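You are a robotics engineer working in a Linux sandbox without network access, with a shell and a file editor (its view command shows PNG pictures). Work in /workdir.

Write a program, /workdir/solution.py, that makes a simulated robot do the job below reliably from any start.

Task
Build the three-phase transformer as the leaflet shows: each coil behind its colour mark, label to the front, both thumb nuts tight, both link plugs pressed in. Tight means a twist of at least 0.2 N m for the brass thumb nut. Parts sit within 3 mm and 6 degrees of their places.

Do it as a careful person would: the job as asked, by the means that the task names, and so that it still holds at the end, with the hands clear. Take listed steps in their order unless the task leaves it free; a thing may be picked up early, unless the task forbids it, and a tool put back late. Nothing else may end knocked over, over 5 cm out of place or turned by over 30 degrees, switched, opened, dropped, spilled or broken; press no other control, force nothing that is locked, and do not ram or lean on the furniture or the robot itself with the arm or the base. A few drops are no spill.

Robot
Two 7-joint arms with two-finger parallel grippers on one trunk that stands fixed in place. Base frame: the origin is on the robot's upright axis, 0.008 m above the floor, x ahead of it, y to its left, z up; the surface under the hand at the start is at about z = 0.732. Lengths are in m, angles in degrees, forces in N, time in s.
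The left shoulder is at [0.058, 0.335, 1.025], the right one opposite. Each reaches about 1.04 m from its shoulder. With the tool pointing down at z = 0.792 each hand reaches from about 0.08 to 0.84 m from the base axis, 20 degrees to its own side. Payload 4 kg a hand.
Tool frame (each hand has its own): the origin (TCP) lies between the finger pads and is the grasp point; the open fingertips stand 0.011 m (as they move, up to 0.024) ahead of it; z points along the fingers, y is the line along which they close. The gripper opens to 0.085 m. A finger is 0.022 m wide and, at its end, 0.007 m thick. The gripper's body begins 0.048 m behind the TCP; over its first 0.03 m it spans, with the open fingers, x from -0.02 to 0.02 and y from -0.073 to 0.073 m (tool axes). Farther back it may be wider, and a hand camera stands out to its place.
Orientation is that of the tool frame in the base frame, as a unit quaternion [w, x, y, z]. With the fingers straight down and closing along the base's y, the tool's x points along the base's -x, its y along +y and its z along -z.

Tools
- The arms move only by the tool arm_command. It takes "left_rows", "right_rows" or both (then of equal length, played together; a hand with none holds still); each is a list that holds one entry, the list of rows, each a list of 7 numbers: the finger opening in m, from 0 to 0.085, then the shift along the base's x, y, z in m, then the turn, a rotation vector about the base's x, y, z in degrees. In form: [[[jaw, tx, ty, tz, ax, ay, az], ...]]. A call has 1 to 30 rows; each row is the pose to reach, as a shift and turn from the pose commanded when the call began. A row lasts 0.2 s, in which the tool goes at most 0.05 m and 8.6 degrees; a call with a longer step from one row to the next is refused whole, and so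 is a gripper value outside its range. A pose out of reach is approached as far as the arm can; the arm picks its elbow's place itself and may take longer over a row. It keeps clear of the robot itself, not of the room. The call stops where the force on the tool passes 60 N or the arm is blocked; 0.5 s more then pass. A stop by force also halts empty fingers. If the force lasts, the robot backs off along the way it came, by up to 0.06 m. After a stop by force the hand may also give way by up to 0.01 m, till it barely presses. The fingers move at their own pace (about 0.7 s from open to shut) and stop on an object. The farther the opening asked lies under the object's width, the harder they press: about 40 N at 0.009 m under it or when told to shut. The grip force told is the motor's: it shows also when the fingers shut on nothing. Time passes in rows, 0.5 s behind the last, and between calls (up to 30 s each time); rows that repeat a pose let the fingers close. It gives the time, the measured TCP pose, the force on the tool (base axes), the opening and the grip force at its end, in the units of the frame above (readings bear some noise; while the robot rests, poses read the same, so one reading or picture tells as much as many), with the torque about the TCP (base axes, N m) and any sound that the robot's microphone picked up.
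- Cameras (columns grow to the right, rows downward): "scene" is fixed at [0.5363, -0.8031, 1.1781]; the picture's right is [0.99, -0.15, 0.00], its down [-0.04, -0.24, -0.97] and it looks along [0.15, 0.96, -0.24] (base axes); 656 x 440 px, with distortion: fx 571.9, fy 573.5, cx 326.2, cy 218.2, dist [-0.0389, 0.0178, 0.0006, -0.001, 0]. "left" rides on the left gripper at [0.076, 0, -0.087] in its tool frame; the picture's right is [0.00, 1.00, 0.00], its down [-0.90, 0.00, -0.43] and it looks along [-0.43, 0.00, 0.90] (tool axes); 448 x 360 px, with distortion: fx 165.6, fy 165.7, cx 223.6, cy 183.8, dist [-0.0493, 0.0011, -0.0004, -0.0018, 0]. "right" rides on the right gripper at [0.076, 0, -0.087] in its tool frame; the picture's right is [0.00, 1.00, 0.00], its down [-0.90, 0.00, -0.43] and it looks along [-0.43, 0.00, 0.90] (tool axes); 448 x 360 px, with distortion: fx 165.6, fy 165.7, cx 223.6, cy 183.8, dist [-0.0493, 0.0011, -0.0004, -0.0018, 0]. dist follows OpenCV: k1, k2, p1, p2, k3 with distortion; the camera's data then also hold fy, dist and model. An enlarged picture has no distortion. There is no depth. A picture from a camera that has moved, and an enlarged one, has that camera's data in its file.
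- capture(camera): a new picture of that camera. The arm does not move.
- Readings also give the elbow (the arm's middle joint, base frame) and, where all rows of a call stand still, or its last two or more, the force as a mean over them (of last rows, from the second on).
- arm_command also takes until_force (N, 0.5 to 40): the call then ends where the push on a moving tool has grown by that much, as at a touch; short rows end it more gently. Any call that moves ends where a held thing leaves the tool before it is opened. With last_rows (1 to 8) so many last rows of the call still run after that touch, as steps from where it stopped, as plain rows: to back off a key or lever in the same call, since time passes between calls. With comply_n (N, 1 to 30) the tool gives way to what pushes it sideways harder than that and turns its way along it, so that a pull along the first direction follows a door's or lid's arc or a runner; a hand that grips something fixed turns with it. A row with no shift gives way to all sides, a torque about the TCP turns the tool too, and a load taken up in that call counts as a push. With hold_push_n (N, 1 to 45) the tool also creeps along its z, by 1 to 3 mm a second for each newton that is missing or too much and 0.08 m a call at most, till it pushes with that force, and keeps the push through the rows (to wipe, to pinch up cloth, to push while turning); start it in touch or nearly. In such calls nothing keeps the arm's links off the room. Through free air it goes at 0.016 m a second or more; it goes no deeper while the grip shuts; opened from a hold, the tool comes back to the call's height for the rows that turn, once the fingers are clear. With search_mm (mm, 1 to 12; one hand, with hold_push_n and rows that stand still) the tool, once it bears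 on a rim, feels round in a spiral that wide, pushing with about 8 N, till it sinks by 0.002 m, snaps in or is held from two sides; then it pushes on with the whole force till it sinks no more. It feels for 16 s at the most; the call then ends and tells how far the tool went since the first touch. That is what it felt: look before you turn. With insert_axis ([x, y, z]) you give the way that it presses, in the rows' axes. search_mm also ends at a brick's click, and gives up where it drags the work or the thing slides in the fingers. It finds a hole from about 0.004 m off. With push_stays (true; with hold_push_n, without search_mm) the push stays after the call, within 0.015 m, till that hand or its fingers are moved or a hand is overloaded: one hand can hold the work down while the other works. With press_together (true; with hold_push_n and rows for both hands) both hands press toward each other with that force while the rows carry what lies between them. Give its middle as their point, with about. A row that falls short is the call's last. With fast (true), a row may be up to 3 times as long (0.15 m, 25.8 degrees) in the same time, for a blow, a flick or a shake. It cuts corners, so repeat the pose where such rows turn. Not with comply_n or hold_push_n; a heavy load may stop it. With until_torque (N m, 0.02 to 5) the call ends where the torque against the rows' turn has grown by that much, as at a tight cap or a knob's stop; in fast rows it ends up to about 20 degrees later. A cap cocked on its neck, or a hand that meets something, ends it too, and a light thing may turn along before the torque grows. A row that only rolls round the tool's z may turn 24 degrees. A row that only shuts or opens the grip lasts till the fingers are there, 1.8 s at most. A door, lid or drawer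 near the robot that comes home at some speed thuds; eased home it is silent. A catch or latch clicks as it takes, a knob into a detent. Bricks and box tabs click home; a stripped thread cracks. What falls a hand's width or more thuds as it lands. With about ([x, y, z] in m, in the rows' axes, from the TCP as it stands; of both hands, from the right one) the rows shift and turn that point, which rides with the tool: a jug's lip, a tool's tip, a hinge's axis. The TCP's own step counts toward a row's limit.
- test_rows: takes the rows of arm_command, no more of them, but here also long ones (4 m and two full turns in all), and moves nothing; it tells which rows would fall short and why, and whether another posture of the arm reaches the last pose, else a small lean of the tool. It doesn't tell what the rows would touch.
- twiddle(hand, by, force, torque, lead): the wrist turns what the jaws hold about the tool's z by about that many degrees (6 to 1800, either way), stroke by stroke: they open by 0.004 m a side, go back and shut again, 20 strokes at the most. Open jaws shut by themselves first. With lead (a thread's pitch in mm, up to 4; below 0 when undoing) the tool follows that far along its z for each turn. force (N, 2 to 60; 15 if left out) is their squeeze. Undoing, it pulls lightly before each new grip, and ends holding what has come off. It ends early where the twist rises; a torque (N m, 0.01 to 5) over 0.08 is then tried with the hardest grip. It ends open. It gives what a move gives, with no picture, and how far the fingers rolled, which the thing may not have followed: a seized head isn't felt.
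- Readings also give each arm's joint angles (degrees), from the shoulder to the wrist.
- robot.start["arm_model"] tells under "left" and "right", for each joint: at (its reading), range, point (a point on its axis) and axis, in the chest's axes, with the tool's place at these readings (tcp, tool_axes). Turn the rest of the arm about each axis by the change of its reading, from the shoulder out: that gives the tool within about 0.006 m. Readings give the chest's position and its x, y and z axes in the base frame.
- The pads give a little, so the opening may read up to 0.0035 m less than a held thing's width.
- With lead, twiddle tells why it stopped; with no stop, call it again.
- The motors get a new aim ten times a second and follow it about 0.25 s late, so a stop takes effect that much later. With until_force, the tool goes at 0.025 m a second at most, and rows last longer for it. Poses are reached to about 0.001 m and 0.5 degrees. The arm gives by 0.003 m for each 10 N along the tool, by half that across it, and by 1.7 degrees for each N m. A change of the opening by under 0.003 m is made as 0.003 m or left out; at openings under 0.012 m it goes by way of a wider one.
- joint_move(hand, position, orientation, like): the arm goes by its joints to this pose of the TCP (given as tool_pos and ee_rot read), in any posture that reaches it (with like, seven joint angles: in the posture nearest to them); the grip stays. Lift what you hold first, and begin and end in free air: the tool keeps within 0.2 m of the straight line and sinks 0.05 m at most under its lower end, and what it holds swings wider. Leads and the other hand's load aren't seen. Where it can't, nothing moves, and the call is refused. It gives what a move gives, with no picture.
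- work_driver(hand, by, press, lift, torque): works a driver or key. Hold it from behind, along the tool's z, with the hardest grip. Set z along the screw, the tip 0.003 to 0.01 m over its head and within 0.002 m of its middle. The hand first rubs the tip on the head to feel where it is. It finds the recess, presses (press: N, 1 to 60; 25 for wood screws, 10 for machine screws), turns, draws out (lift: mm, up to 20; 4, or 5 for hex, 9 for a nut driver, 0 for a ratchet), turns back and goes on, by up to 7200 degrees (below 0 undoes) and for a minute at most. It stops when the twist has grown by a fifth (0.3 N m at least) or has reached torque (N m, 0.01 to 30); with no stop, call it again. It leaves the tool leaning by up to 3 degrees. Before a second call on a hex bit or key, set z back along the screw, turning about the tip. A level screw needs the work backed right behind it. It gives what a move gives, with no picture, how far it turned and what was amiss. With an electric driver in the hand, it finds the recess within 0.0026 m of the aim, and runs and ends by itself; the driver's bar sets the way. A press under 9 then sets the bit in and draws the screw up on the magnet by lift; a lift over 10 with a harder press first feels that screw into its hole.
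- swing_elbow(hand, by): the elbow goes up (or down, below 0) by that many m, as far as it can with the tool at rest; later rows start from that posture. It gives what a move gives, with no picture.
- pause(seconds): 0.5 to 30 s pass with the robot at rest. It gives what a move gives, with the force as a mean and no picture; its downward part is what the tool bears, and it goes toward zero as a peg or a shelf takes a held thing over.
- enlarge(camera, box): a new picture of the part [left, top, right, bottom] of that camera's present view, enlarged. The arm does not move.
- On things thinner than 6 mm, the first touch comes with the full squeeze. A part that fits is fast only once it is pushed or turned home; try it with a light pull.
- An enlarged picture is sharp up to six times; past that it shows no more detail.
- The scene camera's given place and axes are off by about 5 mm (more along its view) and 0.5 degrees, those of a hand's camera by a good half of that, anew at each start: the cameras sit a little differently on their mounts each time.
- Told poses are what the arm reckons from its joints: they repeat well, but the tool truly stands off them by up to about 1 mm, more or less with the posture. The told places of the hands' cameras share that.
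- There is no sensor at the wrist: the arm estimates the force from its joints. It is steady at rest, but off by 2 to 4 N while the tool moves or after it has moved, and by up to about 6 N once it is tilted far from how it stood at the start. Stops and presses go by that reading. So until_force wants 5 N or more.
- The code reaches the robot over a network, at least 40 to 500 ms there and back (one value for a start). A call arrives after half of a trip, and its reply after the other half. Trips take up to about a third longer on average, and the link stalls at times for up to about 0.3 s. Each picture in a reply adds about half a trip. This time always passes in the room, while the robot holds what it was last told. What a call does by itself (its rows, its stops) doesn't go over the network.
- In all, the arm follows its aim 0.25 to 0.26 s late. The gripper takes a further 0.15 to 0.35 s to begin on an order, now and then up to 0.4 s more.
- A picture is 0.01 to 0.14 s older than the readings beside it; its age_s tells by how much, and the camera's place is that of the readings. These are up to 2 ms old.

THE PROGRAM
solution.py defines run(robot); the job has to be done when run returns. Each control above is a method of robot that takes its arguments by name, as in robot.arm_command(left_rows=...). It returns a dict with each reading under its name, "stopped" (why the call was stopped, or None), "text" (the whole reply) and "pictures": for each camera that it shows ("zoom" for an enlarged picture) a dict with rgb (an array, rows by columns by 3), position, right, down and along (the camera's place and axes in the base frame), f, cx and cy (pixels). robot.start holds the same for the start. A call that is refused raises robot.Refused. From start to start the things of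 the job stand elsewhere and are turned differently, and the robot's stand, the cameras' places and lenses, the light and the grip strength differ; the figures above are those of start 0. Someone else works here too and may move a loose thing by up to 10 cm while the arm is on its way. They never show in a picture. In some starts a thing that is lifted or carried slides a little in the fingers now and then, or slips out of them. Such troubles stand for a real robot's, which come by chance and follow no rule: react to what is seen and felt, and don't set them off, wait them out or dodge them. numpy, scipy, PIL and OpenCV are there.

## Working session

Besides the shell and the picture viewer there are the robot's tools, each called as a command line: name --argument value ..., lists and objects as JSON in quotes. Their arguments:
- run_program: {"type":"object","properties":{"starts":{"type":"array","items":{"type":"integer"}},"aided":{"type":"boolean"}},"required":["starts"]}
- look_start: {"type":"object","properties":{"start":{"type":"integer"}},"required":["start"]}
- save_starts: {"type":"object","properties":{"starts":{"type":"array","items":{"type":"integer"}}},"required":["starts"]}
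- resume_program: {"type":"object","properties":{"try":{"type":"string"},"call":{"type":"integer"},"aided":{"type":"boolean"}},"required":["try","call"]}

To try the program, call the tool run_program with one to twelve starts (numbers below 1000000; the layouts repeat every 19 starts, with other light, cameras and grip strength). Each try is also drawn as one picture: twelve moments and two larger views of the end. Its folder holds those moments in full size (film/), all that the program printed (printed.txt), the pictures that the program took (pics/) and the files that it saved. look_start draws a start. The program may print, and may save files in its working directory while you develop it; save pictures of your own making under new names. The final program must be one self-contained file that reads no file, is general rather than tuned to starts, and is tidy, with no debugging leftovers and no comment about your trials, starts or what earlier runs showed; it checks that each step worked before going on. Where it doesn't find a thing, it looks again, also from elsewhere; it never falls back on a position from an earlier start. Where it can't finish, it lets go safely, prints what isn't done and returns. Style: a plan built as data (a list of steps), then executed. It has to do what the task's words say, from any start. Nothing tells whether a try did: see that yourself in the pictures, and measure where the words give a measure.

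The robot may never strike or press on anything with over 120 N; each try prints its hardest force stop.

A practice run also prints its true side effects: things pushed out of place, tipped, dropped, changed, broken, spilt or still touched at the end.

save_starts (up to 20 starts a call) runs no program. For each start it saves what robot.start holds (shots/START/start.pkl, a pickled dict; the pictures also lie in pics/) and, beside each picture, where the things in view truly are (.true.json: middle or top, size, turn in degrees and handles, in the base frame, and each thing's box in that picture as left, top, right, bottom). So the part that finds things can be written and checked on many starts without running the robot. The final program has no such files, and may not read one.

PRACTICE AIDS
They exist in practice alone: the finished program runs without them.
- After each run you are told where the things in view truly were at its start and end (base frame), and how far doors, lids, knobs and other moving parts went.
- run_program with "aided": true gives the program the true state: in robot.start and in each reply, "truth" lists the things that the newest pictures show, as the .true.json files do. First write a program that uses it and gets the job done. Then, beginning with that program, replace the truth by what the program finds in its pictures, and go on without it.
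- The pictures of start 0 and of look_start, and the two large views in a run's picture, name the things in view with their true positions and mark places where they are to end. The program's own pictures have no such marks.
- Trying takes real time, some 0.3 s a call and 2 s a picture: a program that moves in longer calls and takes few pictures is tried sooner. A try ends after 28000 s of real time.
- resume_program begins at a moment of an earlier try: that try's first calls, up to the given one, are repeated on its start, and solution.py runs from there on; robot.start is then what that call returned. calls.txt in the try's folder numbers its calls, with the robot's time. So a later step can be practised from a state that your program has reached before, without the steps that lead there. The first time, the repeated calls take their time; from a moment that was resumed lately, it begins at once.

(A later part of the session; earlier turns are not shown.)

```bash
cd /workdir && cat src/00_head* src/10_* src/20_* src/30_*
```

```text
"""Builds the three-phase transformer kit.

The hand cameras find the base and the parts by fitting their shapes to enlarged pictures.
make_plan lists the leaflet's steps; run carries them out, and each step checks its own result.
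"""

import contextlib
import copy
import dataclasses
import functools
import itertools

import cv2
import numpy as np
from numpy.linalg import inv, norm
from scipy.optimize import least_squares
from scipy.spatial.transform import Rotation
# ---------------------------------------------------------------------------
# Geometry. A pose is a 4 x 4 matrix; lengths are in metres, angles in degrees.
# ---------------------------------------------------------------------------

MM = 0.001
UP = np.array([0.0, 0.0, 1.0])
CUBE = np.array(list(itertools.product((-1.0, 1.0), repeat=3)))


def pose(position=(0, 0, 0), axes=np.eye(3)):
    result = np.eye(4)
    result[:3, :3], result[:3, 3] = axes, position
    return result


def turn(axis, angle):
    return pose(axes=Rotation.from_euler(axis, angle, degrees=True).as_matrix())


def shift(x=0.0, y=0.0, z=0.0):
    return pose((x, y, z))


def apply(frame, points):
    return np.asarray(points) @ frame[:3, :3].T + frame[:3, 3]


def nudged(frame, step):
    """The pose shifted by step[:3] and turned in place by the rotation vector step[3:] (rad)."""
    return pose(frame[:3, 3] + step[:3], Rotation.from_rotvec(step[3:]).as_matrix() @ frame[:3, :3])


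def step_between(first, second):
    spin = Rotation.from_matrix(second[:3, :3] @ first[:3, :3].T).as_rotvec()
    return np.r_[second[:3, 3] - first[:3, 3], spin]


def apart(first, second):
    """Distance and angle between two poses."""
    step = step_between(first, second)
    return norm(step[:3]), np.degrees(norm(step[3:]))


def wrap(angle):
    return (angle + 180.0) % 360.0 - 180.0


def heading(vector):
    return np.degrees(np.arctan2(vector[1], vector[0]))


def tilt(frame):
    return np.degrees(np.arccos(np.clip(frame[2, 2], -1, 1)))


def swing(source, target):
    """The shortest rotation vector that takes one unit vector to another."""
    axis = np.cross(source, target)
    return axis / max(norm(axis), 1e-12) * np.arctan2(norm(axis), np.dot(source, target))


def box(x, y, z):
    """A box from its three ranges in mm, as (pose of its middle, half sizes)."""
    ranges = np.array([x, y, z], float) * MM
    return pose(ranges.mean(1)), np.abs(ranges[:, 1] - ranges[:, 0]) / 2


def placed(frame, boxes):
    return [(frame @ middle, half) for middle, half in boxes]


def corners(boxes):
    return np.vstack([apply(middle, CUBE * half) for middle, half in boxes])


def skin(boxes, spacing):
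    """Points spread over the faces of boxes."""
    result = []
    for middle, half in boxes:
        ticks = [np.linspace(-1, 1, int(np.ceil(2 * size / spacing)) + 1) for size in half]
        grid = np.stack(np.meshgrid(*ticks), -1).reshape(-1, 3)
        result.append(apply(middle, grid[np.abs(grid).max(1) == 1] * half))
    return np.vstack(result)


def clearance(points, boxes):
    """Each point's distance from the nearest box (below 0 inside it)."""
    result = np.ones(len(points))
    for middle, half in boxes:
        over = np.abs((points - middle[:3, 3]) @ middle[:3, :3]) - half
        result = np.minimum(result, norm(np.maximum(over, 0), axis=1) + np.minimum(over.max(1), 0))
    return result


def hidden(eye, points, boxes, margin=0.0):
    """Which points have a box, grown by the margin, between them and the eye."""
    result = np.zeros(len(points), bool)
    for middle, half in boxes:
        origin = (eye - middle[:3, 3]) @ middle[:3, :3]
        rays = (points - eye) @ middle[:3, :3] + 1e-12
        size = np.maximum(half + margin, 0)
        first, second = (-size - origin) / rays, (size - origin) / rays
        enter, leave = np.minimum(first, second).max(1), np.maximum(first, second).min(1)
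        result |= (enter < leave) & (enter < 1) & (leave > 0)
    return result
# ---------------------------------------------------------------------------
# The kit's shapes, given in mm. Each has x along the transformer, y to its back
# and z up from its own underside.
# ---------------------------------------------------------------------------

SIDES = (-1, 1)
COLOURS = ("mat", "red", "green", "yellow", "blue", "orange", "brass", "iron", "white", "pin", "hole",
           "holder", "glossy green")
LIMB_X = {"yellow": -62, "green": 0, "red": 62}
CORE_Y, RAIL_TOP, LIMB_TOP, BAR_TOP = 20, 38, 94, 123
STUD_X, STUD_TOP, THREAD_TOP, PITCH = 97, 135, 129, 1.0
BAR_HEIGHT, LIP = 15, 11
SOCKET_X, SOCKET_Y, SOCKET_TOP = 27, -50, 30
PIN_X, PIN_LENGTH, PLUG_HEIGHT = 9.5, 11, 35
HOLDER_X, HOLDER_TOP = 25, 20


def line(start, end, spacing=2.5):
    """Edge samples: rows of a point and the edge's direction there."""
    start, way = np.array(start, float), np.subtract(end, start)
    count = max(int(norm(way) / spacing), 2)
    parts = (np.arange(count)[:, None] + 0.5) / count
    return np.c_[(start + parts * way) * MM, np.tile(way / norm(way), (count, 1))]


def rectangle(x, y, z, half_x, half_y, spacing=2.5):
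    ends = [(x + i * half_x, y + j * half_y, z) for i, j in ((-1, -1), (1, -1), (1, 1), (-1, 1))]
    return np.vstack([line(ends[k - 1], ends[k], spacing) for k in range(4)])


def uprights(x, y, heights, half_x, half_y, spacing=2.5):
    return np.vstack([line(*[(x + i * half_x, y + j * half_y, z) for z in heights], spacing)
                      for i in SIDES for j in SIDES])


def circle(x, y, z, radius, count=24):
    angles = np.arange(count) * 2 * np.pi / count
    cos, sin = np.cos(angles), np.sin(angles)
    return np.c_[np.c_[x + radius * cos, y + radius * sin, z + 0 * cos] * MM, -sin, cos, 0 * cos]


def disc(radius, heights):
    """A cylinder as a fan of boxes."""
    strip = [box((-0.97 * radius, 0.97 * radius), (-0.26 * radius, 0.26 * radius), heights)]
    return [placed(turn("z", angle), strip)[0] for angle in range(0, 180, 30)]


def facets(solids, spacing):
    """Small cells that cover the outside of the boxes: middles, and normals as long as their area."""
    points, normals = [], []
    for index, (middle, half) in enumerate(solids):
        counts = np.ceil(2 * half / spacing).astype(int)
        for axis, side in itertools.product(range(3), SIDES):
            ticks = [[side] if k == axis else (2 * np.arange(n) + 1) / n - 1 for k, n in enumerate(counts)]
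            cells = apply(middle, np.stack(np.meshgrid(*ticks), -1).reshape(-1, 3) * half)
            normal = side * middle[:3, axis]
            bare = (clearance(cells + 1e-5 * normal, solids) > 0) & (clearance(cells, solids[:index]) > 1e-6)
            points.append(cells[bare])
            normals.append(np.tile(normal * 4 * half.prod() / half[axis] / len(cells), (bare.sum(), 1)))
    return np.vstack(points), np.vstack(normals)


class Shape:
    """How a thing looks: solid boxes, sharp edges, upright round rods and the colour of its faces."""

    def __init__(self, solids, edges, paint, grain, rods=(), painted=None, phases=(0,)):
        self.solids, self.edges, self.rods, self.phases = solids, np.vstack(edges), rods, phases
        self.corners = corners(solids)
        self.middle = (self.corners.min(0) + self.corners.max(0)) / 2
        self.radius = norm(self.corners - self.middle, axis=1).max()
        self.cells, self.normals = facets(painted or solids, grain * MM)
        self.paint = np.array([COLOURS.index(paint(*cell / MM)) for cell in self.cells])

    def outline(self, eye):
        """The edges, with the flanks of the rods as an eye at this place sees them."""
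        edges = [self.edges]
        for x, y, heights, radius in self.rods:
            way = eye[:2] / MM - (x, y)
            for side in SIDES:
                angle = np.arctan2(way[1], way[0]) + side * np.arccos(min(radius / norm(way), 1))
                ends = [(x + radius * np.cos(angle), y + radius * np.sin(angle), z) for z in heights]
                edges.append(line(*ends, spacing=radius ** 2 / 8))
        return np.vstack(edges)


def base_shape():
    def paint(x, y, z):
        for colour, middle in LIMB_X.items():
            if abs(x - middle) < 20 and abs(y + 18) < 10:
                return colour
        return "white" if abs(y + 51) < 10 and (abs(x) < 10 or 58 < abs(x) < 94) else "iron"

    sockets = [i * SOCKET_X + j * PIN_X for i in SIDES for j in SIDES]
    studs = [side * STUD_X for side in SIDES]
    solids = [box((-115, 115), (-72, 72), (0, 14)), box((-84, 84), (-3, 43), (14, RAIL_TOP))]
    solids += [box((x - 12, x + 12), (8, 32), (14, LIMB_TOP - 1.5)) for x in LIMB_X.values()]
    solids += [box((x - 6.5, x + 6.5), (-56.5, -43.5), (14, SOCKET_TOP)) for x in sockets]
    edges = [rectangle(side * 76, -52, 14, 18.05, 9.1) for side in SIDES]
    edges += [circle(x, SOCKET_Y, SOCKET_TOP, radius) for x in sockets for radius in (3.45, 4.65)]
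    for x in LIMB_X.values():
        edges += [rectangle(x, -18, 14, 20, 10), rectangle(x, CORE_Y, LIMB_TOP, 10.5, 10.5),
                  uprights(x, CORE_Y, (45, 91), 12, 12, 4)]
    rods = []
    for x in studs:
        edges += [circle(x, CORE_Y, STUD_TOP, 2, 16)]
        rods += [(x, CORE_Y, (40, 110), 4.95), (x, CORE_Y, (115, 133.5), 2.97)]
    return Shape(solids, edges, paint, 5, rods, painted=[box((-105, 105), (-68, -5), (13.9, 14))])


def holder_shape():
    def paint(x, y, z):
        return "holder" if z > 1 else "mat"

    tubes = [(i * HOLDER_X, j * PIN_X) for i in SIDES for j in SIDES]
    solids = [box((-41, 41), (-23, 23), (0, 8))]
    solids += [box((x - 7, x + 7), (y - 7, y + 7), (8, HOLDER_TOP)) for x, y in tubes]
    edges = [rectangle(0, 0, z, 42, 24) for z in (1.2, 6.8)]
    edges += [circle(x, y, HOLDER_TOP, radius, 12) for x, y in tubes for radius in (2.3, 4.65)]
    return Shape(solids, edges, paint, 4, painted=[solids[0], box((-54, 54), (-36, 36), (-0.1, 0))])


def coil_shape(colour):
    def paint(x, y, z):
        if z > 52 and abs(x) < 20 and abs(y + 19.5) < 4.5:
            return colour
        if abs(z - 26.2) > 23.2:
            return "iron"
        if abs(z - 26.2) > 15:
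            return "orange"
        if y < -24 and abs(x) < 17 and abs(z - 26.2) < 10:
            return "white"
        return "glossy green" if colour == "green" else colour

    solids = [box((-25, 25), (-25, 25), (3, 49.4))]
    solids += [box((-26, 26), (-26, 26), heights) for heights in ((0, 3), (49.4, 52.4))]
    edges = [rectangle(0, 0, z, 26, 26) for z in (0, 3, 49.4, 52.4)]
    edges += [rectangle(0, 0, 52.4, 12.6, 12.6, 1.5), rectangle(0, -19.5, 52.4, 20, 4.5, 1.5),
              rectangle(0, 0, 0, 14, 14), uprights(0, 0, (10, 42), 25, 25)]
    return Shape(solids, edges, paint, 3.3)


def yoke_shape():
    edges = [rectangle(0, 0, z, 74, 12) for z in (0, 24)] + [uprights(0, 0, (0, 24), 74, 12)]
    return Shape([box((-74, 74), (-12, 12), (0, 24))], edges, lambda x, y, z: "iron", 5)


def bar_shape():
    solids = [box((-110, 110), (-16.5, 16.5), (LIP, BAR_HEIGHT))]
    solids += [box((-74, 74), (side * 13, side * 16.5), (0, LIP)) for side in SIDES]
    edges = [rectangle(0, 0, z, 109.9, 16.4) for z in (LIP + 0.1, BAR_HEIGHT - 0.1)]
    for side in SIDES:
        edges += [circle(side * STUD_X, 0, z, 4.3, 32) for z in (LIP, BAR_HEIGHT)]
        edges += [line((-74, side * 16.5, 0), (74, side * 16.5, 0))]
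    return Shape(solids, edges, lambda x, y, z: "blue", 6)


def nut_shape():
    def paint(x, y, z):
        return "hole" if np.hypot(x, y) < 3 else "brass"

    def knurl(z, radius):
        points = [apply(turn("z", 7.5 * k), (radius * (1, 0.95)[k % 2], 0, z)) for k in range(48)]
        return np.vstack([line(points[k - 1], points[k]) for k in range(48)])

    low, top, bevel = 5, 16, 0.8
    edges = [circle(0, 0, z, 3.25, 32) for z in (0, top)] + [circle(0, 0, 0, 7.5, 40)]
    edges += [knurl(top, 13 - bevel), knurl(top - bevel, 13), knurl(low + bevel, 13), knurl(low, 13 - bevel)]
    solids = disc(12.4, (low + bevel, top - bevel)) + disc(11.7, (low, top)) + disc(7.4, (0, low))
    return Shape(solids, edges, paint, 2.2, painted=disc(12.4, (low, top)) + solids[-6:], phases=(0, -5, 5))


def plug_shape():
    def paint(x, y, z):
        if z > PLUG_HEIGHT - 0.1 and abs(x) < 9.5 and abs(y) < 0.9:
            return "pin"
        return "orange" if z > PIN_LENGTH - 0.1 else "pin"

    middle, half, bevel = np.array([0, 0, 23]), np.array([15.5, 6.5, 12]), 2
    pins = [side * PIN_X for side in SIDES]
    solids = [(pose(middle * MM), (half - bevel * (1 - axis)) * MM) for axis in np.eye(3)]
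    solids += [box((x - 1.5, x + 1.5), (-1.5, 1.5), (0, PIN_LENGTH)) for x in pins]
    edges = [rectangle(0, 0, PLUG_HEIGHT + 0.2, 9.55, 0.9, 0.8)]
    for face, across, along in itertools.permutations(np.eye(3)):
        for i, j in itertools.product(SIDES, SIDES):
            ends = [middle + i * face * half + (j * across + k * along) * (half - bevel) for k in SIDES]
            edges.append(line(*ends, spacing=1.5))
    return Shape(solids, edges, paint, 2, [(x, 0, (2, 10.5), 2) for x in pins])


BASE, HOLDER, YOKE, BAR = base_shape(), holder_shape(), yoke_shape(), bar_shape()
NUT, PLUG = nut_shape(), plug_shape()
STUDS = [box((x - r, x + r), (CORE_Y - r, CORE_Y + r), (14, top))
         for x in (-STUD_X, STUD_X) for r, top in ((5, 112), (3, STUD_TOP))]
# ---------------------------------------------------------------------------
# The arm
# ---------------------------------------------------------------------------

OPEN = 0.085
POINTING_DOWN = turn("x", 180)
PAD_BOXES, FINGER_BOXES = 4, 10
EASY_POSTURE = [0, 0, 0, 120, 0, 15, 0]


class Setback(Exception):
    """A step went wrong in a way that a new attempt may mend."""


def fingertip(opening):
    """How far the fingertips stand ahead of the TCP at this opening."""
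    return np.sqrt(0.0572 ** 2 - (opening / 2 - 0.0051) ** 2) - 0.0326


def gripper(opening):
    """The hand as boxes in the tool frame; the pads come first, then fingers and palm."""
    gap, tip = opening / 2 / MM, fingertip(opening) / MM

    def link(side, start, end, breadth):
        start, end = np.array([0, side * start[0], start[1]]), np.array([0, side * end[0], end[1]])
        frame = pose((start + end) / 2 * MM) @ turn("x", heading((end - start)[1:]))
        return frame, np.array([breadth, norm(end - start) / 2 + 6, 6.5]) * MM

    boxes = [box((-11, 11), (side * gap, side * (gap + 6.5)), (tip - 38, tip)) for side in SIDES]
    boxes += [box((-8.5, 8.5), (side * (gap + 6), side * (gap + 13)), (tip - 44, tip - 6)) for side in SIDES]
    boxes += [link(side, (gap + 7, tip - 45), (13, -77), 19) for side in SIDES]
    boxes += [link(side, (gap + 24, tip - 50), (56 + np.sqrt(gap), tip - 87 - gap / 4), 14.5) for side in SIDES]
    return boxes + [
        box((-15, 15), (-26, 26), (-70, -47)),
        box((-15, 15), (-56, 56), (-100, -66)),
        box((-38, 38), (-38, 38), (-140, -100)),
        box((-46, 46), (-46, 46), (-340, -140)),
        box((-54, -30), (-17, 17), (-118, -82)),
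        box((38, 77), (-46, 46), (-162, -137)),
        box((62, 98), (-14, 14), (-115, -81)),
    ]


def lean_and_yaw(frame):
    """A tool pose's lean from straight down (rotation vector) and the heading of its x axis."""
    lean = swing(-UP, frame[:3, 2])
    return lean, heading(Rotation.from_rotvec(-lean).apply(frame[:3, 0]))


def tool_pose(position, yaw, lean=np.zeros(3)):
    return pose(position, Rotation.from_rotvec(lean).as_matrix()) @ turn("z", yaw) @ POINTING_DOWN


class Arm:
    """One arm: its readings, what it can reach, and moves to absolute poses."""

    def __init__(self, robot, side):
        self.robot, self.side, self.reading = robot, side, robot.start
        model = robot.start["arm_model"][side]
        joints = np.array(model["point"])
        self.shoulder = joints[1] + robot.start["chest position"]
        self.outward = np.sign(self.shoulder[1])
        self.upper_arm = norm(joints[3] - joints[1])
        self.forearm = norm(joints[5] - joints[3])
        self.length = norm(model["tcp"] - joints[5])
        self.roll_sign = -np.sign(model["axis"][6] @ (model["tcp"] - joints[5]))
        self.aim, self.jaw, self.heard = self.pose, OPEN, ""

    def read(self, name):
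        return np.array(self.reading[f"{self.side}_{name}"])

    @property
    def pose(self):
        w, x, y, z = self.read("ee_rot")
        return pose(self.read("tool_pos"), Rotation.from_quat([x, y, z, w]).as_matrix())

    @property
    def force(self):
        return self.read("contact_force")

    @property
    def opening(self):
        return max(float(self.read("grip_width")), 0.0)

    @property
    def twisted(self):
        """Whether the elbow has wandered or the wrist has flipped, which leaves the tool less room to turn."""
        return np.abs(self.read("joint angles")[[2, 4]]).max() > 60

    def bearing(self, point):
        return heading(point - self.shoulder)

    def reaches(self, frames, spare=0.008):
        """Whether a tool pose, or each of many, suits elbow and wrist and is clear of the waiting arm."""
        span = frames[..., :3, 3] - self.length * frames[..., :3, 2] - self.shoulder
        length = norm(span, axis=-1, keepdims=True)
        along = span / length
        above = UP - along * along[..., 2:]
        above /= norm(above, axis=-1, keepdims=True)
        cosine = (length ** 2 + self.forearm ** 2 - self.upper_arm ** 2) / (2 * length * self.forearm)
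        forearm = cosine * along - np.sqrt(np.maximum(1 - cosine ** 2, 0)) * above
        return ((length[..., 0] > 0.26 + spare) & (length[..., 0] < self.upper_arm + self.forearm - spare)
                & (self.outward * frames[..., 1, 3] > -0.22)
                & ((forearm * frames[..., :3, 2]).sum(-1) > np.cos(np.radians(112))))

    def within_reach(self, frame, pivot=None):
        """The pose, leant about the pivot just enough for the arm to reach it."""
        pivot = frame[:3, 3] if pivot is None else pivot
        hinge = pose(pivot) @ turn("z", self.bearing(pivot))
        for angle in sorted(range(-60, 40, 2), key=abs):
            leant = hinge @ turn("y", angle) @ inv(hinge) @ frame
            if self.reaches(leant):
                return leant
        return frame

    def route(self, stops, pace):
        """Row poses through the stops; the tool rolls the way that the wrist has room for."""
        joints = self.read("joint angles")
        roll, here, rows = self.roll_sign * (joints[4] + joints[6]), self.aim, []
        for stop in stops:
            (lean, yaw), (next_lean, next_yaw) = lean_and_yaw(here), lean_and_yaw(stop)
            start, end = here[:3, 3], stop[:3, 3]
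            yaw = self.bearing(start) + roll + wrap(yaw - self.bearing(start) - roll)
            roll = yaw + wrap(next_yaw - yaw) - self.bearing(end)
            if abs(roll) > 185 and abs(wrap(next_yaw - yaw)) > 20:
                roll = wrap(roll)
            spin = self.bearing(end) + roll - yaw
            sweep = abs(spin) + np.degrees(norm(next_lean - lean))
            count = int(max(norm(end - start) / pace, sweep / 8)) + 1
            for part in np.arange(1, count + 1) / count:
                rows.append(tool_pose(start + part * (end - start), yaw + part * spin,
                                      lean + part * (next_lean - lean)))
            here = stop
        return rows

    def rows(self, frames):
        """The poses as rows, with turns that count on past half a turn."""
        rows, before = [], np.zeros(3)
        for frame in frames:
            step = step_between(self.aim, frame)
            spin = np.degrees(step[3:])
            before = min(spin, spin * (1 - 360 / max(norm(spin), 1e-9)), key=lambda spin: norm(spin - before))
            rows.append(np.r_[self.jaw, step[:3], before].tolist())
        return {f"{self.side}_rows": [rows]}

    def needs_other_posture(self, stops):
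        """Whether the way through the stops would end at a joint's limit that another posture avoids."""
        frames = self.route(stops, 0.1)
        reply = self.robot.test_rows(**self.rows(frames[::-1][::len(frames) // 30 + 1][::-1]))
        return "another posture" in reply["text"]

    def play(self, frames, **options):
        """Runs row poses; returns why they ended early, or None."""
        for first in range(0, len(frames), 21):
            batch = frames[first:first + 21]
            self.reading = self.robot.arm_command(**self.rows(batch), **options)
            self.heard += str(self.reading.get("heard", ""))
            short = "".join(str(why) for name, why in self.reading.items() if "out of reach" in name)
            if self.reading["stopped"] or short:
                self.aim = self.pose
                return self.reading["stopped"] or f"out of reach: {short}"
            self.aim = batch[-1]
        return None

    def move(self, *stops, pace=0.04, **options):
        """Moves through free air and comes to rest."""
        frames = self.route(stops, pace)
        stopped = self.play(frames + frames[-1:], **options)
        if stopped:
            raise Setback(f"a move ended early ({stopped})")
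        distance, angle = apart(self.aim, self.pose)
        trust = 1.0 if distance > 1.2 * MM or angle > 0.5 else 0.4
        self.aim = nudged(self.aim, trust * step_between(self.aim, self.pose))

    def rise(self, height, pace=0.015):
        """Draws the tool straight up; against a joint's limit that takes several goes."""
        goal = self.within_reach(shift(z=height) @ self.aim)
        for _ in range(10):
            if "out of reach" not in str(self.play(self.route([goal, goal], pace))):
                break

    def untwist(self):
        """Takes the easy posture again, high up and with the wrist so straight that it can flip in place."""
        self.rise(max(1.05 - self.aim[2, 3], 0), pace=0.03)
        ahead = pose(self.shoulder) @ turn("z", 10 * self.outward)
        straight = ahead @ shift(0.49, 0, 0.05) @ turn("y", -45) @ POINTING_DOWN
        self.play(self.route([straight @ turn("z", -self.roll_sign * self.read("joint angles")[4])], 0.04))
        x, y, z, w = Rotation.from_matrix(straight[:3, :3]).as_quat()
        with contextlib.suppress(self.robot.Refused):
            self.reading = self.robot.joint_move(hand=self.side, position=straight[:3, 3].tolist(),
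                                                 orientation=[w, x, y, z], like=EASY_POSTURE)
            self.aim = self.pose
        self.move(ahead @ shift(0.42, 0, 0.02) @ POINTING_DOWN)

    def feel(self, goal, force, pace=0.004):
        """Moves toward the goal until the push has grown by this force; returns why it stopped."""
        return self.play(self.route([goal], pace), until_force=force)

    def sink(self, goal, force):
        """Pushes down toward the goal with this force; returns how far above it the tool ends."""
        self.feel(shift(z=-(3 + force / 2) * MM) @ goal, force)
        return self.pose[2, 3] - goal[2, 3]

    def grope(self):
        """Feels round for the hole under what the fingers hold."""
        self.play([self.aim] * 2, hold_push_n=9, search_mm=3, insert_axis=[0, 0, -1])
        self.aim = self.pose

    def twiddle(self, turns, **options):
        """Screws what lies between the fingers down, or up; returns why it stopped, or None."""
        way = 1 if turns > 0 else -1
        self.reading = self.robot.twiddle(hand=self.side, by=way * max(360 * abs(turns), 10), lead=way * PITCH,
                                          **options)
        self.aim, self.jaw = self.pose, self.opening
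        return self.reading["stopped"]

    def grip(self, opening):
        self.jaw = float(np.clip(opening, 0, OPEN))
        self.play([self.aim] * 3)
```

```bash
cd /workdir && cat src/40_* src/45_*
```

```text
# ---------------------------------------------------------------------------
# Pictures, and fitting shapes to them
# ---------------------------------------------------------------------------

MAT_TINT = np.array([0.70, 1.0, 0.81])


def camera_pose(picture):
    axes = np.column_stack([picture[name] for name in ("right", "down", "along")])
    return pose(picture["position"], Rotation.from_matrix(axes).as_matrix())


def sample(image, pixels):
    """The image's values at an array of pixel positions, 0 outside it."""
    flat = pixels.reshape(-1, pixels.shape[-2], 2).astype(np.float32)
    return cv2.remap(image, flat, None, cv2.INTER_LINEAR).reshape(pixels.shape[:-1] + image.shape[2:])


def round_kernel(radius):
    return cv2.getStructuringElement(cv2.MORPH_ELLIPSE, (2 * int(round(radius)) + 1,) * 2)


def ramp(values, low, high):
    return np.clip((values - low) / (high - low), 0, 1)


def mat_tint(pictures):
    """The green mat's colour in these pictures, with its green channel as 1."""
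    pixels = np.vstack([rgb[::4, ::4].reshape(-1, 3) for rgb in pictures]).astype(float)
    red, green, blue = pixels.T
    mat = pixels[(green > 1.12 * red) & (green > 1.02 * blue) & (green > 40) & (green < 248)]
    return np.median(mat / mat[:, 1:2], 0) if len(mat) else MAT_TINT


def classify(rgb, tint):
    """For each of COLOURS, how much each pixel looks like it (0 to 1)."""
    image = cv2.GaussianBlur(rgb.astype(np.float32), (0, 0), 0.8) * np.float32(MAT_TINT / tint / 255)
    hue, saturation, value = cv2.split(cv2.cvtColor(image, cv2.COLOR_RGB2HSV))

    def hued(middle, spread, least):
        return ramp(np.abs(wrap(hue - middle)), spread + 3, spread - 3) * ramp(saturation, 0.8 * least, 1.2 * least)

    matlike = hued(145, 22, 0.17) * ramp(saturation, 0.46, 0.38)
    light = value / (np.median(value[matlike > 0.9]) if (matlike > 0.9).mean() > 0.03 else 0.65)
    grey, dark = ramp(saturation, 0.24, 0.14), ramp(light, 0.36, 0.24)
    glare = hued(150, 35, 0.06) * ramp(value, 0.9, 0.96)
    maps = {
        "mat": np.maximum(matlike * (1 - dark), glare),
        "red": hued(-2, 15, 0.33),
        "green": hued(133, 15, 0.3) * ramp(saturation, 0.35, 0.43),
        "yellow": hued(55, 13, 0.38),
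        "blue": hued(215, 22, 0.28),
        "orange": np.maximum(hued(28, 15, 0.36), hued(38, 14, 0.2) * ramp(value, 0.9, 0.96)),
        "brass": np.maximum(hued(65, 33, 0.2), ramp(saturation, 0.2, 0.1) * ramp(light, 1.05, 1.3)),
        "iron": np.maximum(grey * ramp(light, 1.3, 1.05), dark),
        "white": grey * ramp(light, 0.55, 0.85),
        "pin": 0.4 * (1 - hued(28, 15, 0.36)) + 0.6 * grey,
        "hole": ramp(light, 0.85, 0.55),
    }
    maps["holder"] = np.maximum(maps["white"], 0.8 * maps["orange"])
    maps["glossy green"] = np.maximum(maps["green"], 0.65 * maps["mat"])
    return np.stack([maps[name] for name in COLOURS]).astype(np.float32)


class View:
    """An enlarged picture from the hand camera, with where the camera and the hand were."""

    def __init__(self, eye, picture, opening):
        self.eye, self.rgb, self.focus = eye, picture["rgb"], picture["f"]
        self.centre = np.array([picture["cx"], picture["cy"]]) - 0.5
        self.size = np.array(self.rgb.shape[1::-1])
        self.told, self.opening, self.load = camera_pose(picture), opening, []
        self.tone = cv2.GaussianBlur(np.sqrt(self.rgb.astype(np.float32) / 255 + 0.02), (0, 0), 0.8)

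    @property
    def camera(self):
        return self.told @ self.eye.correction

    @property
    def tool(self):
        return self.told @ inv(self.eye.mount)

    @property
    def hand(self):
        return placed(self.tool, gripper(self.opening)[:FINGER_BOXES]) + self.load

    def unblocked(self):
        return ~self.cover(self.hand, MM) & self.rgb.any(2)

    def evidence(self):
        """For each colour and pixel: from 1 (it is that colour) to -1 (it isn't), 0 behind the hand."""
        return (2 * classify(self.rgb, self.eye.tint) - 1) * self.unblocked

    def without(self, boxes):
        """The same view with these boxes blanked out."""
        view = copy.copy(self)
        view.evidence = self.evidence * ~self.cover(boxes, MM / 2)
        return view

    def looks_like(self, *colours):
        return self.evidence[[COLOURS.index(colour) for colour in colours]].max(0)

    def project(self, points, camera=None):
        camera = self.camera if camera is None else camera
        local = (points - camera[:3, 3]) @ camera[:3, :3]
        return self.centre + self.focus * local[..., :2] / np.maximum(local[..., 2:], 0.005)

    def scale(self, point):
        """Pixels per metre at this point."""
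        return self.focus / max((point - self.camera[:3, 3]) @ self.camera[:3, 2], 0.02)

    def shows(self, pixels, border=0):
        return ((pixels > border) & (pixels < self.size - 1 - border)).all(-1)

    def frames(self, boxes):
        """Whether the boxes are wholly in the picture."""
        return self.shows(self.project(corners(boxes))).all()

    def cover(self, boxes, margin=0.0):
        """The pixels that these boxes, grown by the margin, cover."""
        mask = np.zeros(self.rgb.shape[:2], np.uint8)
        for middle, half in boxes:
            pixels = np.clip(self.project(apply(middle, CUBE * (half + margin))), -9000, 9000)
            cv2.fillConvexPoly(mask, cv2.convexHull(np.round(pixels).astype(np.int32)), 1)
        return mask > 0


class Match:
    """A shape's visible edge samples in one view, with the edges that the picture has across each of them."""

    def __init__(self, view, shape, frame, reach, blockers):
        eye = view.camera[:3, 3]
        edges = shape.outline(apply(inv(frame), eye))
        points = apply(frame, edges[:, :3])
        self.reach = float(np.clip(np.round(reach * view.scale(apply(frame, shape.middle))), 2, 25))
        seen = view.shows(view.project(points), self.reach + 3)
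        seen &= ~hidden(eye, points, placed(frame, shape.solids), -0.25 * MM)
        seen &= ~hidden(eye, points, view.hand + blockers, 0.8 * MM)
        self.view, self.expected = view, int(seen.sum())
        self.points, self.normals, self.targets = np.zeros((0, 3)), np.zeros((0, 2)), np.zeros(0)
        self.strengths = None
        if self.expected:
            self.pair(frame, edges[seen])

    def pair(self, frame, edges):
        """Pairs each sample with the nearest clear edge."""
        pixels = self.view.project(apply(frame, edges[:, :3]))
        along = self.view.project(apply(frame, edges[:, :3] + 1e-4 * edges[:, 3:])) - pixels
        along /= norm(along, axis=1, keepdims=True) + 1e-12
        across = np.c_[-along[:, 1], along[:, 0]]
        offsets = np.arange(-self.reach - 1, self.reach + 1.1, 0.5)
        scan = pixels[:, None] + offsets[:, None] * across[:, None]
        profile = np.mean([sample(self.view.tone, scan + k * along[:, None]) for k in range(-2, 3)], 0)
        slope = norm(profile[:, 2:] - profile[:, :-2], axis=2)
        before, here, after, offsets = slope[:, :-2], slope[:, 1:-1], slope[:, 2:], offsets[2:-2]
        strengths = (here >= np.maximum(before, after)) * here / (here + 0.03)
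        merit = strengths * np.exp(-(offsets / self.reach) ** 2)
        best = np.arange(len(edges)), merit.argmax(1)
        curve = np.minimum(before[best] - 2 * here[best] + after[best], -1e-9)
        targets = (pixels * across).sum(1) + offsets[best[1]] + 0.25 * (before[best] - after[best]) / curve
        found = merit[best] > 0.22
        self.points, self.normals, self.targets = edges[found, :3], across[found], targets[found]
        self.strengths = strengths[found]

    def errors(self, frame, camera=None):
        return (self.view.project(apply(frame, self.points), camera) * self.normals).sum(1) - self.targets

    def residuals(self, frame):
        """The errors in pixels, with those of stray pairs damped."""
        errors, soft = self.errors(frame), self.reach / 4
        return np.sign(errors) * soft * np.sqrt(np.log1p((errors / soft) ** 2))

    def support(self, offsets, blur):
        """For each row of offsets (pixels across the samples): how much edge the samples meet there."""
        table = cv2.GaussianBlur(self.strengths, (0, 1), 2 * blur) * 5 * blur
        rows = np.broadcast_to(np.arange(len(table), dtype=np.float32), offsets.shape)
        return cv2.remap(table, 2 * (offsets + self.reach), rows, cv2.INTER_LINEAR).sum(1)


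def leeway(shifts, turns, frame=np.eye(4)):
    """How far a fit may stray: shifts in mm and turns in degrees, along and about the frame's axes."""
    sizes = np.r_[np.broadcast_to(shifts, 3) * MM, np.radians(np.broadcast_to(turns, 3))]
    return np.kron(np.eye(2), frame[:3, :3]) * sizes


def strayed(shape, frame, step):
    """The pose shifted, and turned about the shape's middle."""
    return nudged(frame @ shift(*shape.middle), step) @ shift(*-shape.middle)


def search_edges(views, shape, guess, slack, blockers):
    """The pose within the slack at which the most edge samples lie on edges, by a broad random search."""
    matches = [Match(view, shape, guess, 4 * MM, blockers) for view in views]
    matches = [match for match in matches if len(match.points)]
    if not matches:
        return guess
    gains = [np.float32([match.errors(strayed(shape, guess, step)) - match.errors(guess) for step in slack.T])
             for match in matches]
    random, count = np.random.default_rng(0), sum(match.expected for match in matches)
    steps = np.zeros((128, 6), np.float32)
    for size in np.geomspace(1, 0.04, 9):
        moves = random.standard_normal((len(steps), 1536 // len(steps), 6), np.float32) * float(size)
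        moves *= random.random(moves.shape) < 0.6
        moves[:, 0] = 0
        tried = steps[:, None] + moves
        support = sum(match.support(tried.reshape(-1, 6) @ gain, 0.6 + float(size))
                      for match, gain in zip(matches, gains))
        scores = support.reshape(tried.shape[:2]) / count - 0.002 * (tried ** 2).sum(2)
        order = np.argsort(-scores.max(1))[:int(0.75 * len(steps))]
        steps = tried[order, scores.argmax(1)[order]]
    return strayed(shape, guess, slack @ steps[0])


def fit_edges(views, shape, guess, slack, blockers, reaches=(2.5, 1.5, 0.8, 0.5)):
    """Refines a pose on the nearest edges; returns it with the share of edges that agree."""
    def residuals(steps):
        frame = strayed(shape, guess, slack @ steps)
        return np.concatenate([match.residuals(frame) for match in matches] + [steps])

    steps, frame = np.zeros(6), guess
    for reach in reaches:
        matches = [Match(view, shape, frame, reach * MM, blockers) for view in views]
        steps = least_squares(residuals, steps, method="lm", max_nfev=70).x
        frame = strayed(shape, guess, slack @ steps)
    agreeing = sum((np.abs(match.errors(frame)) < 1).sum() for match in matches)
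    return frame, agreeing / max(sum(match.expected for match in matches), 30)


def best_fit(fits):
    return max(fits, key=lambda fit: fit[1])


def fit_mount(views, eye, base, blockers):
    """Finds how the camera really sits on the hand from views of the base; returns the base's pose."""
    slacks = [leeway(4, 0.5), leeway(10, (0.05, 0.05, 3))] + [leeway(0.25, 0.04)] * len(views)
    slack = np.concatenate([np.diag(each) for each in slacks])
    start, steps = eye.correction, np.zeros(len(slack))

    def unpack(steps):
        mount, frame, *wobbles = (steps * slack).reshape(-1, 6)
        correction = start @ nudged(np.eye(4), mount)
        cameras = [nudged(view.told, wobble) @ correction for view, wobble in zip(views, wobbles)]
        return correction, nudged(base, frame), cameras

    def residuals(steps):
        _, frame, cameras = unpack(steps)
        return np.concatenate([match.errors(frame, camera)[close] for match, camera, close
                               in zip(matches, cameras, agreeing)] + [steps])

    def seen_in(view):
        guesses = [climb([view], BASE, [shift(z=rise * MM) @ base], leeway((5, 5, 0), 0))[0] for rise in (-7, 0, 7)]
        return best_fit(fit_edges([view], BASE, guess, leeway(5, 0.5), blockers, reaches=(4, 3, 1.5, 0.8))
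                        for guess in guesses + [base])[0]

    frames = [seen_in(view) for view in views]
    matches = [Match(view, BASE, frame, 0.8 * MM, blockers) for view, frame in zip(views, frames)]
    agreeing = [np.abs(match.errors(frame)) < 0.7 for match, frame in zip(matches, frames)]
    eye.correction, base, _ = unpack(least_squares(residuals, steps, method="lm").x)
    return base


def colour_score(views, shape, axes, middles, stride=1, blockers=()):
    """For many poses at once: the apparent area of the shape that has the right colour less the area
    that hasn't, and its whole apparent area. What the blockers hide counts only a little against it."""
    cells, normals = np.float32(shape.cells - shape.middle)[::stride], np.float32(shape.normals)[::stride]
    paint = shape.paint[::stride]
    weights = np.where(paint == COLOURS.index("hole"), np.float32(5), np.float32(1))
    score = whole = 0
    for view in views:
        camera = view.camera
        turned = np.float32(camera[:3, :3].T @ axes)
        places = np.float32((middles - camera[:3, 3]) @ camera[:3, :3])
        local = turned @ cells.T + places[:, :, None]
        sight = -(places / norm(places, axis=1, keepdims=True) ** 3)[:, None] @ turned
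        areas = np.maximum(sight[:, 0] @ normals.T, 0) * weights
        pixels = (local[:, :2] / local[:, 2:]).transpose(0, 2, 1) * view.focus + np.float32(view.centre)
        least = np.float32(0.8) * hidden(camera[:3, 3], middles[0] + cells @ axes[0].T, blockers, -MM) - 1
        for colour in np.unique(paint):
            chosen = paint == colour
            evidence = np.maximum(sample(view.evidence[colour], pixels[:, chosen]), least[chosen])
            score += (evidence * areas[:, chosen]).sum(1)
        whole += areas.sum(1)
    return score, whole


def colour_fit(views, shape, frame, blockers=()):
    """How well the colours match at this pose, from -1 to 1."""
    score, whole = colour_score(views, shape, frame[None, :3, :3], apply(frame, shape.middle)[None], 1, blockers)
    return float(score[0] / whole[0])


def climb(views, shape, frames, slack, keep=1, rounds=14):
    """Improves many poses by random steps, dropping the worse ones; returns the best few."""
    random, tries = np.random.default_rng(0), 10
    axes = np.array([frame[:3, :3] for frame in frames])
    middles = np.array([apply(frame, shape.middle) for frame in frames])
    for count in range(rounds):
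        tries = min(max(tries, 240 // len(axes)), 60)
        steps = random.normal(size=(len(axes), tries, 6)) * 0.12 ** (count / rounds)
        steps *= random.random(steps.shape) < 0.6
        steps[:, 0] = 0
        steps = steps.reshape(-1, 6) @ slack.T
        axes = Rotation.from_rotvec(steps[:, 3:]).as_matrix() @ np.repeat(axes, tries, 0)
        middles = np.repeat(middles, tries, 0) + steps[:, :3]
        scores = colour_score(views, shape, axes, middles, 5 if len(axes) > 400 else 1)[0].reshape(-1, tries)
        order = np.argsort(-scores.max(1))[:max(keep, int(0.55 * len(scores)))]
        best = order * tries + scores.argmax(1)[order]
        axes, middles = axes[best], middles[best]
    return [pose(middle, turned) @ shift(*-shape.middle) for turned, middle in zip(axes, middles)]


class Chart:
    """A level grid over a part of the bench, onto which views are drawn."""

    CELL = 2 * MM

    def __init__(self, frame, x_range, y_range):
        x, y = np.meshgrid(np.arange(*x_range, self.CELL), np.arange(*y_range, self.CELL))
        self.frame, self.points = frame, apply(frame, np.stack([x, y, 0 * x], -1))

    def draw(self, views, colours, height=0.0, known=()):
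        """The mean evidence for any of the colours at this height; known things count against."""
        total, seen = 0, 0
        for view in views:
            pixels = view.project(self.points + height * UP)
            weight = np.where(view.cover(known, MM), np.float32(-0.1), np.float32(1))
            total += sample(np.where(weight < 0, weight, view.looks_like(*colours)), pixels)
            seen += sample(np.abs(weight) * view.unblocked, pixels)
        return ((total - 0.05) / (seen + 0.05)).astype(np.float32)

    def spots(self, image, length, width, count):
        """The best places for a patch of this size that stands out from its surroundings."""
        reach = int((length / 2 + 0.015) / self.CELL)
        x, y = np.meshgrid(*[np.arange(-reach, reach + 1) * self.CELL] * 2)
        angles = np.arange(0, 180, 6) if length > 2 * width else [0]
        responses = []
        for angle in np.radians(angles):
            along, across = x * np.cos(angle) + y * np.sin(angle), y * np.cos(angle) - x * np.sin(angle)
            outside = np.hypot(np.maximum(np.abs(along) - (length - width) / 2, 0), across) - width / 2
            core, rim = outside < 0, np.abs(outside - 0.009) < 0.004
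            kernel = np.float32(0.6 * core / core.sum() - 0.4 * rim / rim.sum())
            responses.append(cv2.filter2D(image, -1, kernel, borderType=cv2.BORDER_REPLICATE))
        best, turns, found = np.max(responses, 0), np.argmax(responses, 0), []
        while len(found) < count and best.max() > 0.15:
            cell = np.unravel_index(best.argmax(), best.shape)
            spot = pose(self.points[cell], self.frame[:3, :3]) @ turn("z", angles[turns[cell]])
            found.append((best[cell], spot))
            near = np.abs(apply(inv(spot), self.points)[..., :2]) < (0.7 * length, 0.7 * width)
            best[near.all(-1)] = 0
        return found
# ---------------------------------------------------------------------------
# The loose parts: how they can lie, how they can be held and how they are found
# ---------------------------------------------------------------------------

UPRIGHT, HALF_TURN, UPSIDE_DOWN = np.eye(4), turn("z", 180), turn("x", 180)
ON_FACE = [turn("x", 90), turn("x", -90)]
ON_END = [turn("y", 90), turn("y", -90)]
FINGER_GAP = 5 * MM
HANDS_APART = 46        # mm, when both hold one long part


@dataclasses.dataclass
class Faces:
    """Two opposite faces that the pads can hold, in mm and degrees."""

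    heading: float      # of the line from one face to the other
    width: float        # between them
    breadth: float
    heights: tuple
    aside: float = 5    # how far off their middle the pads may hold


@dataclasses.dataclass(eq=False)
class Kind:
    """What all parts of one kind share."""

    name: str
    shape: Shape
    colours: tuple      # what gives it away from afar
    footprint: tuple    # length and width from above, in m
    least_match: float  # the match of colours and edges that counts as seeing it
    rests: list         # the ways it can lie on the mat
    alike: list         # turns that leave it the same
    similar: list       # moves that leave its outline nearly the same
    faces: list
    count: int = 1
    perches: list = dataclasses.field(default_factory=list)     # ways it may be found but isn't set down

    def grasps(self):
        """All ways to hold it: the tool's poses in the part's frame, the widths and the flaws."""
        found = [grasp for faces in self.faces for grasp in grasps_on(self.shape, faces)]
        return [np.array(column) for column in zip(*found)]


def grasps_on(shape, faces):
    """Grasps on a pair of faces; a small or off-centre patch under the pads is a flaw."""
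    width, (low, high) = faces.width * MM, faces.heights
    centre = shift(z=(low + high) / 2 * MM) @ turn("z", faces.heading - 90)
    x, z = np.meshgrid(np.arange(-10.5, 11), -np.arange(0.5, 36))
    pad = np.c_[x.ravel(), 0 * x.ravel(), z.ravel()] * MM
    surface, hand = skin(shape.solids[:3], 8 * MM), gripper(width)
    links, body = hand[PAD_BOXES:FINGER_BOXES - 2], hand[FINGER_BOXES - 2:]
    spacing, asides = max(min(high - low, faces.breadth) / 7, 2), (0, -faces.aside, faces.aside)
    for pitch, bite, aside in itertools.product(np.arange(-180, 180, 7.5), range(-2, 6), asides):
        tips = turn("y", pitch) @ POINTING_DOWN @ shift(aside * MM, 0, bite * spacing * MM)
        points = apply(tips, pad) / MM
        patch = points[(np.abs(points[:, 0]) < faces.breadth / 2) & (np.abs(points[:, 2]) < (high - low) / 2)]
        if len(patch) < 55:
            continue
        flaw = 150 / len(patch) + norm(patch.mean(0)) / (1.5 * spacing + 3) + abs(aside) / 15
        for side in (UPRIGHT, HALF_TURN):
            hold = centre @ tips @ shift(z=-fingertip(width)) @ side
            held = apply(inv(hold), surface)
            if clearance(held, body).min() > 8 * MM and clearance(held, links).min() > 0:
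                yield hold, width, flaw


def flipped(height):
    return shift(z=2 * height * MM) @ UPSIDE_DOWN


def coil_kind(colour):
    turns = [turn("z", angle) @ way for angle in range(0, 360, 90) for way in (UPRIGHT, flipped(26.2))]
    return Kind(f"{colour} coil", coil_shape(colour), (colour, "iron", "orange"), (0.052, 0.052), 1.0,
                [UPRIGHT, UPSIDE_DOWN] + ON_FACE + ON_END, [UPRIGHT], turns[1:],
                [Faces(way, 52, 48, (0, 52)) for way in (0, 90)])


COILS = {colour: coil_kind(colour) for colour in LIMB_X}
IRON_YOKE = Kind("iron yoke", YOKE, ("iron",), (0.148, 0.024), 1.3, [UPRIGHT],
                 [UPRIGHT, HALF_TURN], [], [Faces(90, 24, 148, (1, 23), aside=HANDS_APART / 2)])
CLAMP_BAR = Kind("clamp bar", BAR, ("blue",), (0.21, 0.028), 1.0, [UPRIGHT, UPSIDE_DOWN] + ON_FACE,
                 [UPRIGHT, HALF_TURN], [flipped(7.5)], [Faces(90, 33, 148, (0, 15), aside=HANDS_APART / 2)])
THUMB_NUT = Kind("thumb nut", NUT, ("brass",), (0.024, 0.024), 1.12, [UPRIGHT, UPSIDE_DOWN] + ON_FACE,
                 [turn("z", way) for way in range(0, 180, 15)], [flipped(10.5)],
                 [Faces(0, 26, 12, (5, 16), aside=7)], count=2, perches=[turn("x", 45)])
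LINK_PLUG = Kind("link plug", PLUG, ("orange",), (0.018, 0.018), 1.42, ON_FACE + ON_END + [UPSIDE_DOWN],
                 [UPRIGHT, HALF_TURN], [flipped(23)],
                 [Faces(0, 31, 11, (12, 34)), Faces(90, 13, 28, (12, 34))], count=2, perches=[UPRIGHT])
PLUG_HOLDER = Kind("plug holder", HOLDER, ("holder",), (0.084, 0.046), 1.0, [UPRIGHT], [UPRIGHT], [], [])


def resting(shape, spot, way):
    """The shape's pose when it lies this way with its middle over the spot."""
    frame = way @ shift(*-shape.middle)
    return spot @ shift(z=-apply(frame, shape.corners)[:, 2].min()) @ frame


def levelled(shape, frame, level):
    """The pose with its most upright axis made quite upright, and on the mat if it nearly is."""
    axis = max((side * frame[:3, k] for k in range(3) for side in SIDES), key=lambda axis: axis[2])
    frame = nudged(frame @ shift(*shape.middle), np.r_[0, 0, 0, swing(axis, UP)]) @ shift(*-shape.middle)
    gap = apply(frame, shape.corners)[:, 2].min() - level
    return shift(z=-gap) @ frame if gap < 4.5 * MM else frame


def refine(views, shape, guess, slack, blockers):
    """An edge fit, with the sum of its colour match and its edge match."""
    starts = [search_edges(views, shape, guess @ turn("z", phase), slack, blockers) for phase in shape.phases]
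    frame, edges = best_fit(fit_edges(views, shape, start, slack / 2, blockers, (0.8, 0.5, 0.5)) for start in starts)
    if len(shape.phases) > 1:
        frame = frame @ turn("z", heading(guess[:3, 0] @ frame[:3, :3]))
    return frame, edges + colour_fit(views, shape, frame, blockers)


def follow(views, shape, guess, slack, blockers):
    """The pose of a part that is at or near the guess, and how well it matches."""
    def merit(fit):
        stray = norm(inv(slack) @ step_between(guess @ shift(*shape.middle), fit[0] @ shift(*shape.middle)))
        return fit[1] - 0.6 * colour_fit(views, shape, fit[0], blockers) - min(0.02 * stray, 0.15)

    starts = [guess] + climb(views, shape, [guess] * 6, 2 * slack, 2)
    fits = [refine(views, shape, start, slack, blockers) for start in starts]
    for spread in (2, 1):
        fits.append(refine(views, shape, max(fits, key=merit)[0], spread * slack, blockers))
    return max(fits, key=merit)


def settle(views, kind, guesses, level, blockers):
    """The best fit from these guesses; it counts against a pose if it floats or is sunk into something."""
    def weighed(frame, match):
        points = apply(frame, kind.shape.edges[:, :3])
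        gap = np.minimum(points[:, 2] - level, clearance(points, blockers)).min() / MM
        return frame, match - 0.15 * ramp(gap, 2.5, 4.5) - 0.3 * ramp(gap, 12, 20) - 0.5 * ramp(-gap, 2.5, 4.5)

    fit = best_fit(weighed(*refine(views, kind.shape, guess, leeway(3, 4), blockers)) for guess in guesses)
    if fit[1] < kind.least_match - 0.6:
        return fit
    guesses = [fit[0] @ move for move in [UPRIGHT] + kind.similar]
    fit = best_fit([fit] + [weighed(*refine(views, kind.shape, guess, leeway(3, 4), blockers)) for guess in guesses])
    slack = leeway((2, 2, 0.3), (0.02, 0.02, 3))
    flat = weighed(*follow(views, kind.shape, levelled(kind.shape, fit[0], level), slack, blockers))
    return flat if flat[1] > fit[1] - 0.1 else fit


def recognise(views, kind, spot, level, blockers):
    """The best pose of a part near the spot, and how well it matches."""
    shape, slender, guesses = kind.shape, kind.footprint[0] > 2 * kind.footprint[1], []
    wide = leeway(np.array([1, 1, 0.7]) * (3 + 80 * shape.radius), 9)
    slack = leeway((10, 4, 2), (1, 1, 3), spot) if slender else wide
    for way in kind.rests + kind.perches:
        frames = [resting(shape, spot, turn("z", yaw) @ way) for yaw in range(0, 360, 180 if slender else 20)]
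        guesses += climb(views, shape, frames, slack, 2)
    guesses.sort(key=lambda guess: -colour_fit(views, shape, guess))
    return settle(views, kind, guesses[:8], level, blockers)


def shows_sheets(view, yoke):
    """Whether the yoke's top shows the edges of its sheets, which lie 2 mm apart."""
    along, across = np.meshgrid(np.arange(-48, 48, 0.5), np.arange(-8, 8, 0.25))
    points = apply(yoke, np.dstack([along, across, np.full_like(along, 24)]) * MM)
    top = sample(np.float32(view.rgb).mean(2), view.project(points)).reshape(len(points), 8, -1).mean(2) + 1
    wave = np.hanning(len(top)) * np.exp(1j * np.pi * across[:, 0]) * 4 / len(top)
    return np.percentile(np.abs(wave @ (top / top.mean(0) - 1)), 70) > 0.009


def candidates(views, chart, kind, known, count):
    """Spots where a part of this kind may lie, each with its merit."""
    height = 1.3 * kind.shape.middle[2]
    image = chart.draw(views, kind.colours, height, known)
    if len(kind.colours) > 2:
        own = np.maximum(chart.draw(views, kind.colours[:1], height, known) + 0.8, 0)
        image = (image + 1) * ramp(cv2.blur(own, (45, 45)), 0, 0.025) - 1
    return chart.spots(image, *kind.footprint, count)


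def recognise_base(views, chart):
    """The base's pose from its yellow and red marks, or None."""
    marks = [[spot[:3, 3] for _, spot in chart.spots(chart.draw(views, [colour], 14 * MM), 0.041, 0.02, 8)]
             for colour in ("yellow", "red")]
    guesses = [pose((left + right) / 2) @ turn("z", heading(right - left)) @ shift(y=18 * MM)
               for left, right in itertools.product(*marks) if abs(norm(right - left) - 0.124) < 0.025]
    if not guesses:
        return None
    guess = climb(views, BASE, guesses, leeway(6, (0, 0, 3)))[0]
    frame, edges = fit_edges(views, BASE, guess, leeway(4, (0.01, 0.01, 2)), [], reaches=(4, 3))
    return frame if edges > 0.15 else None
```

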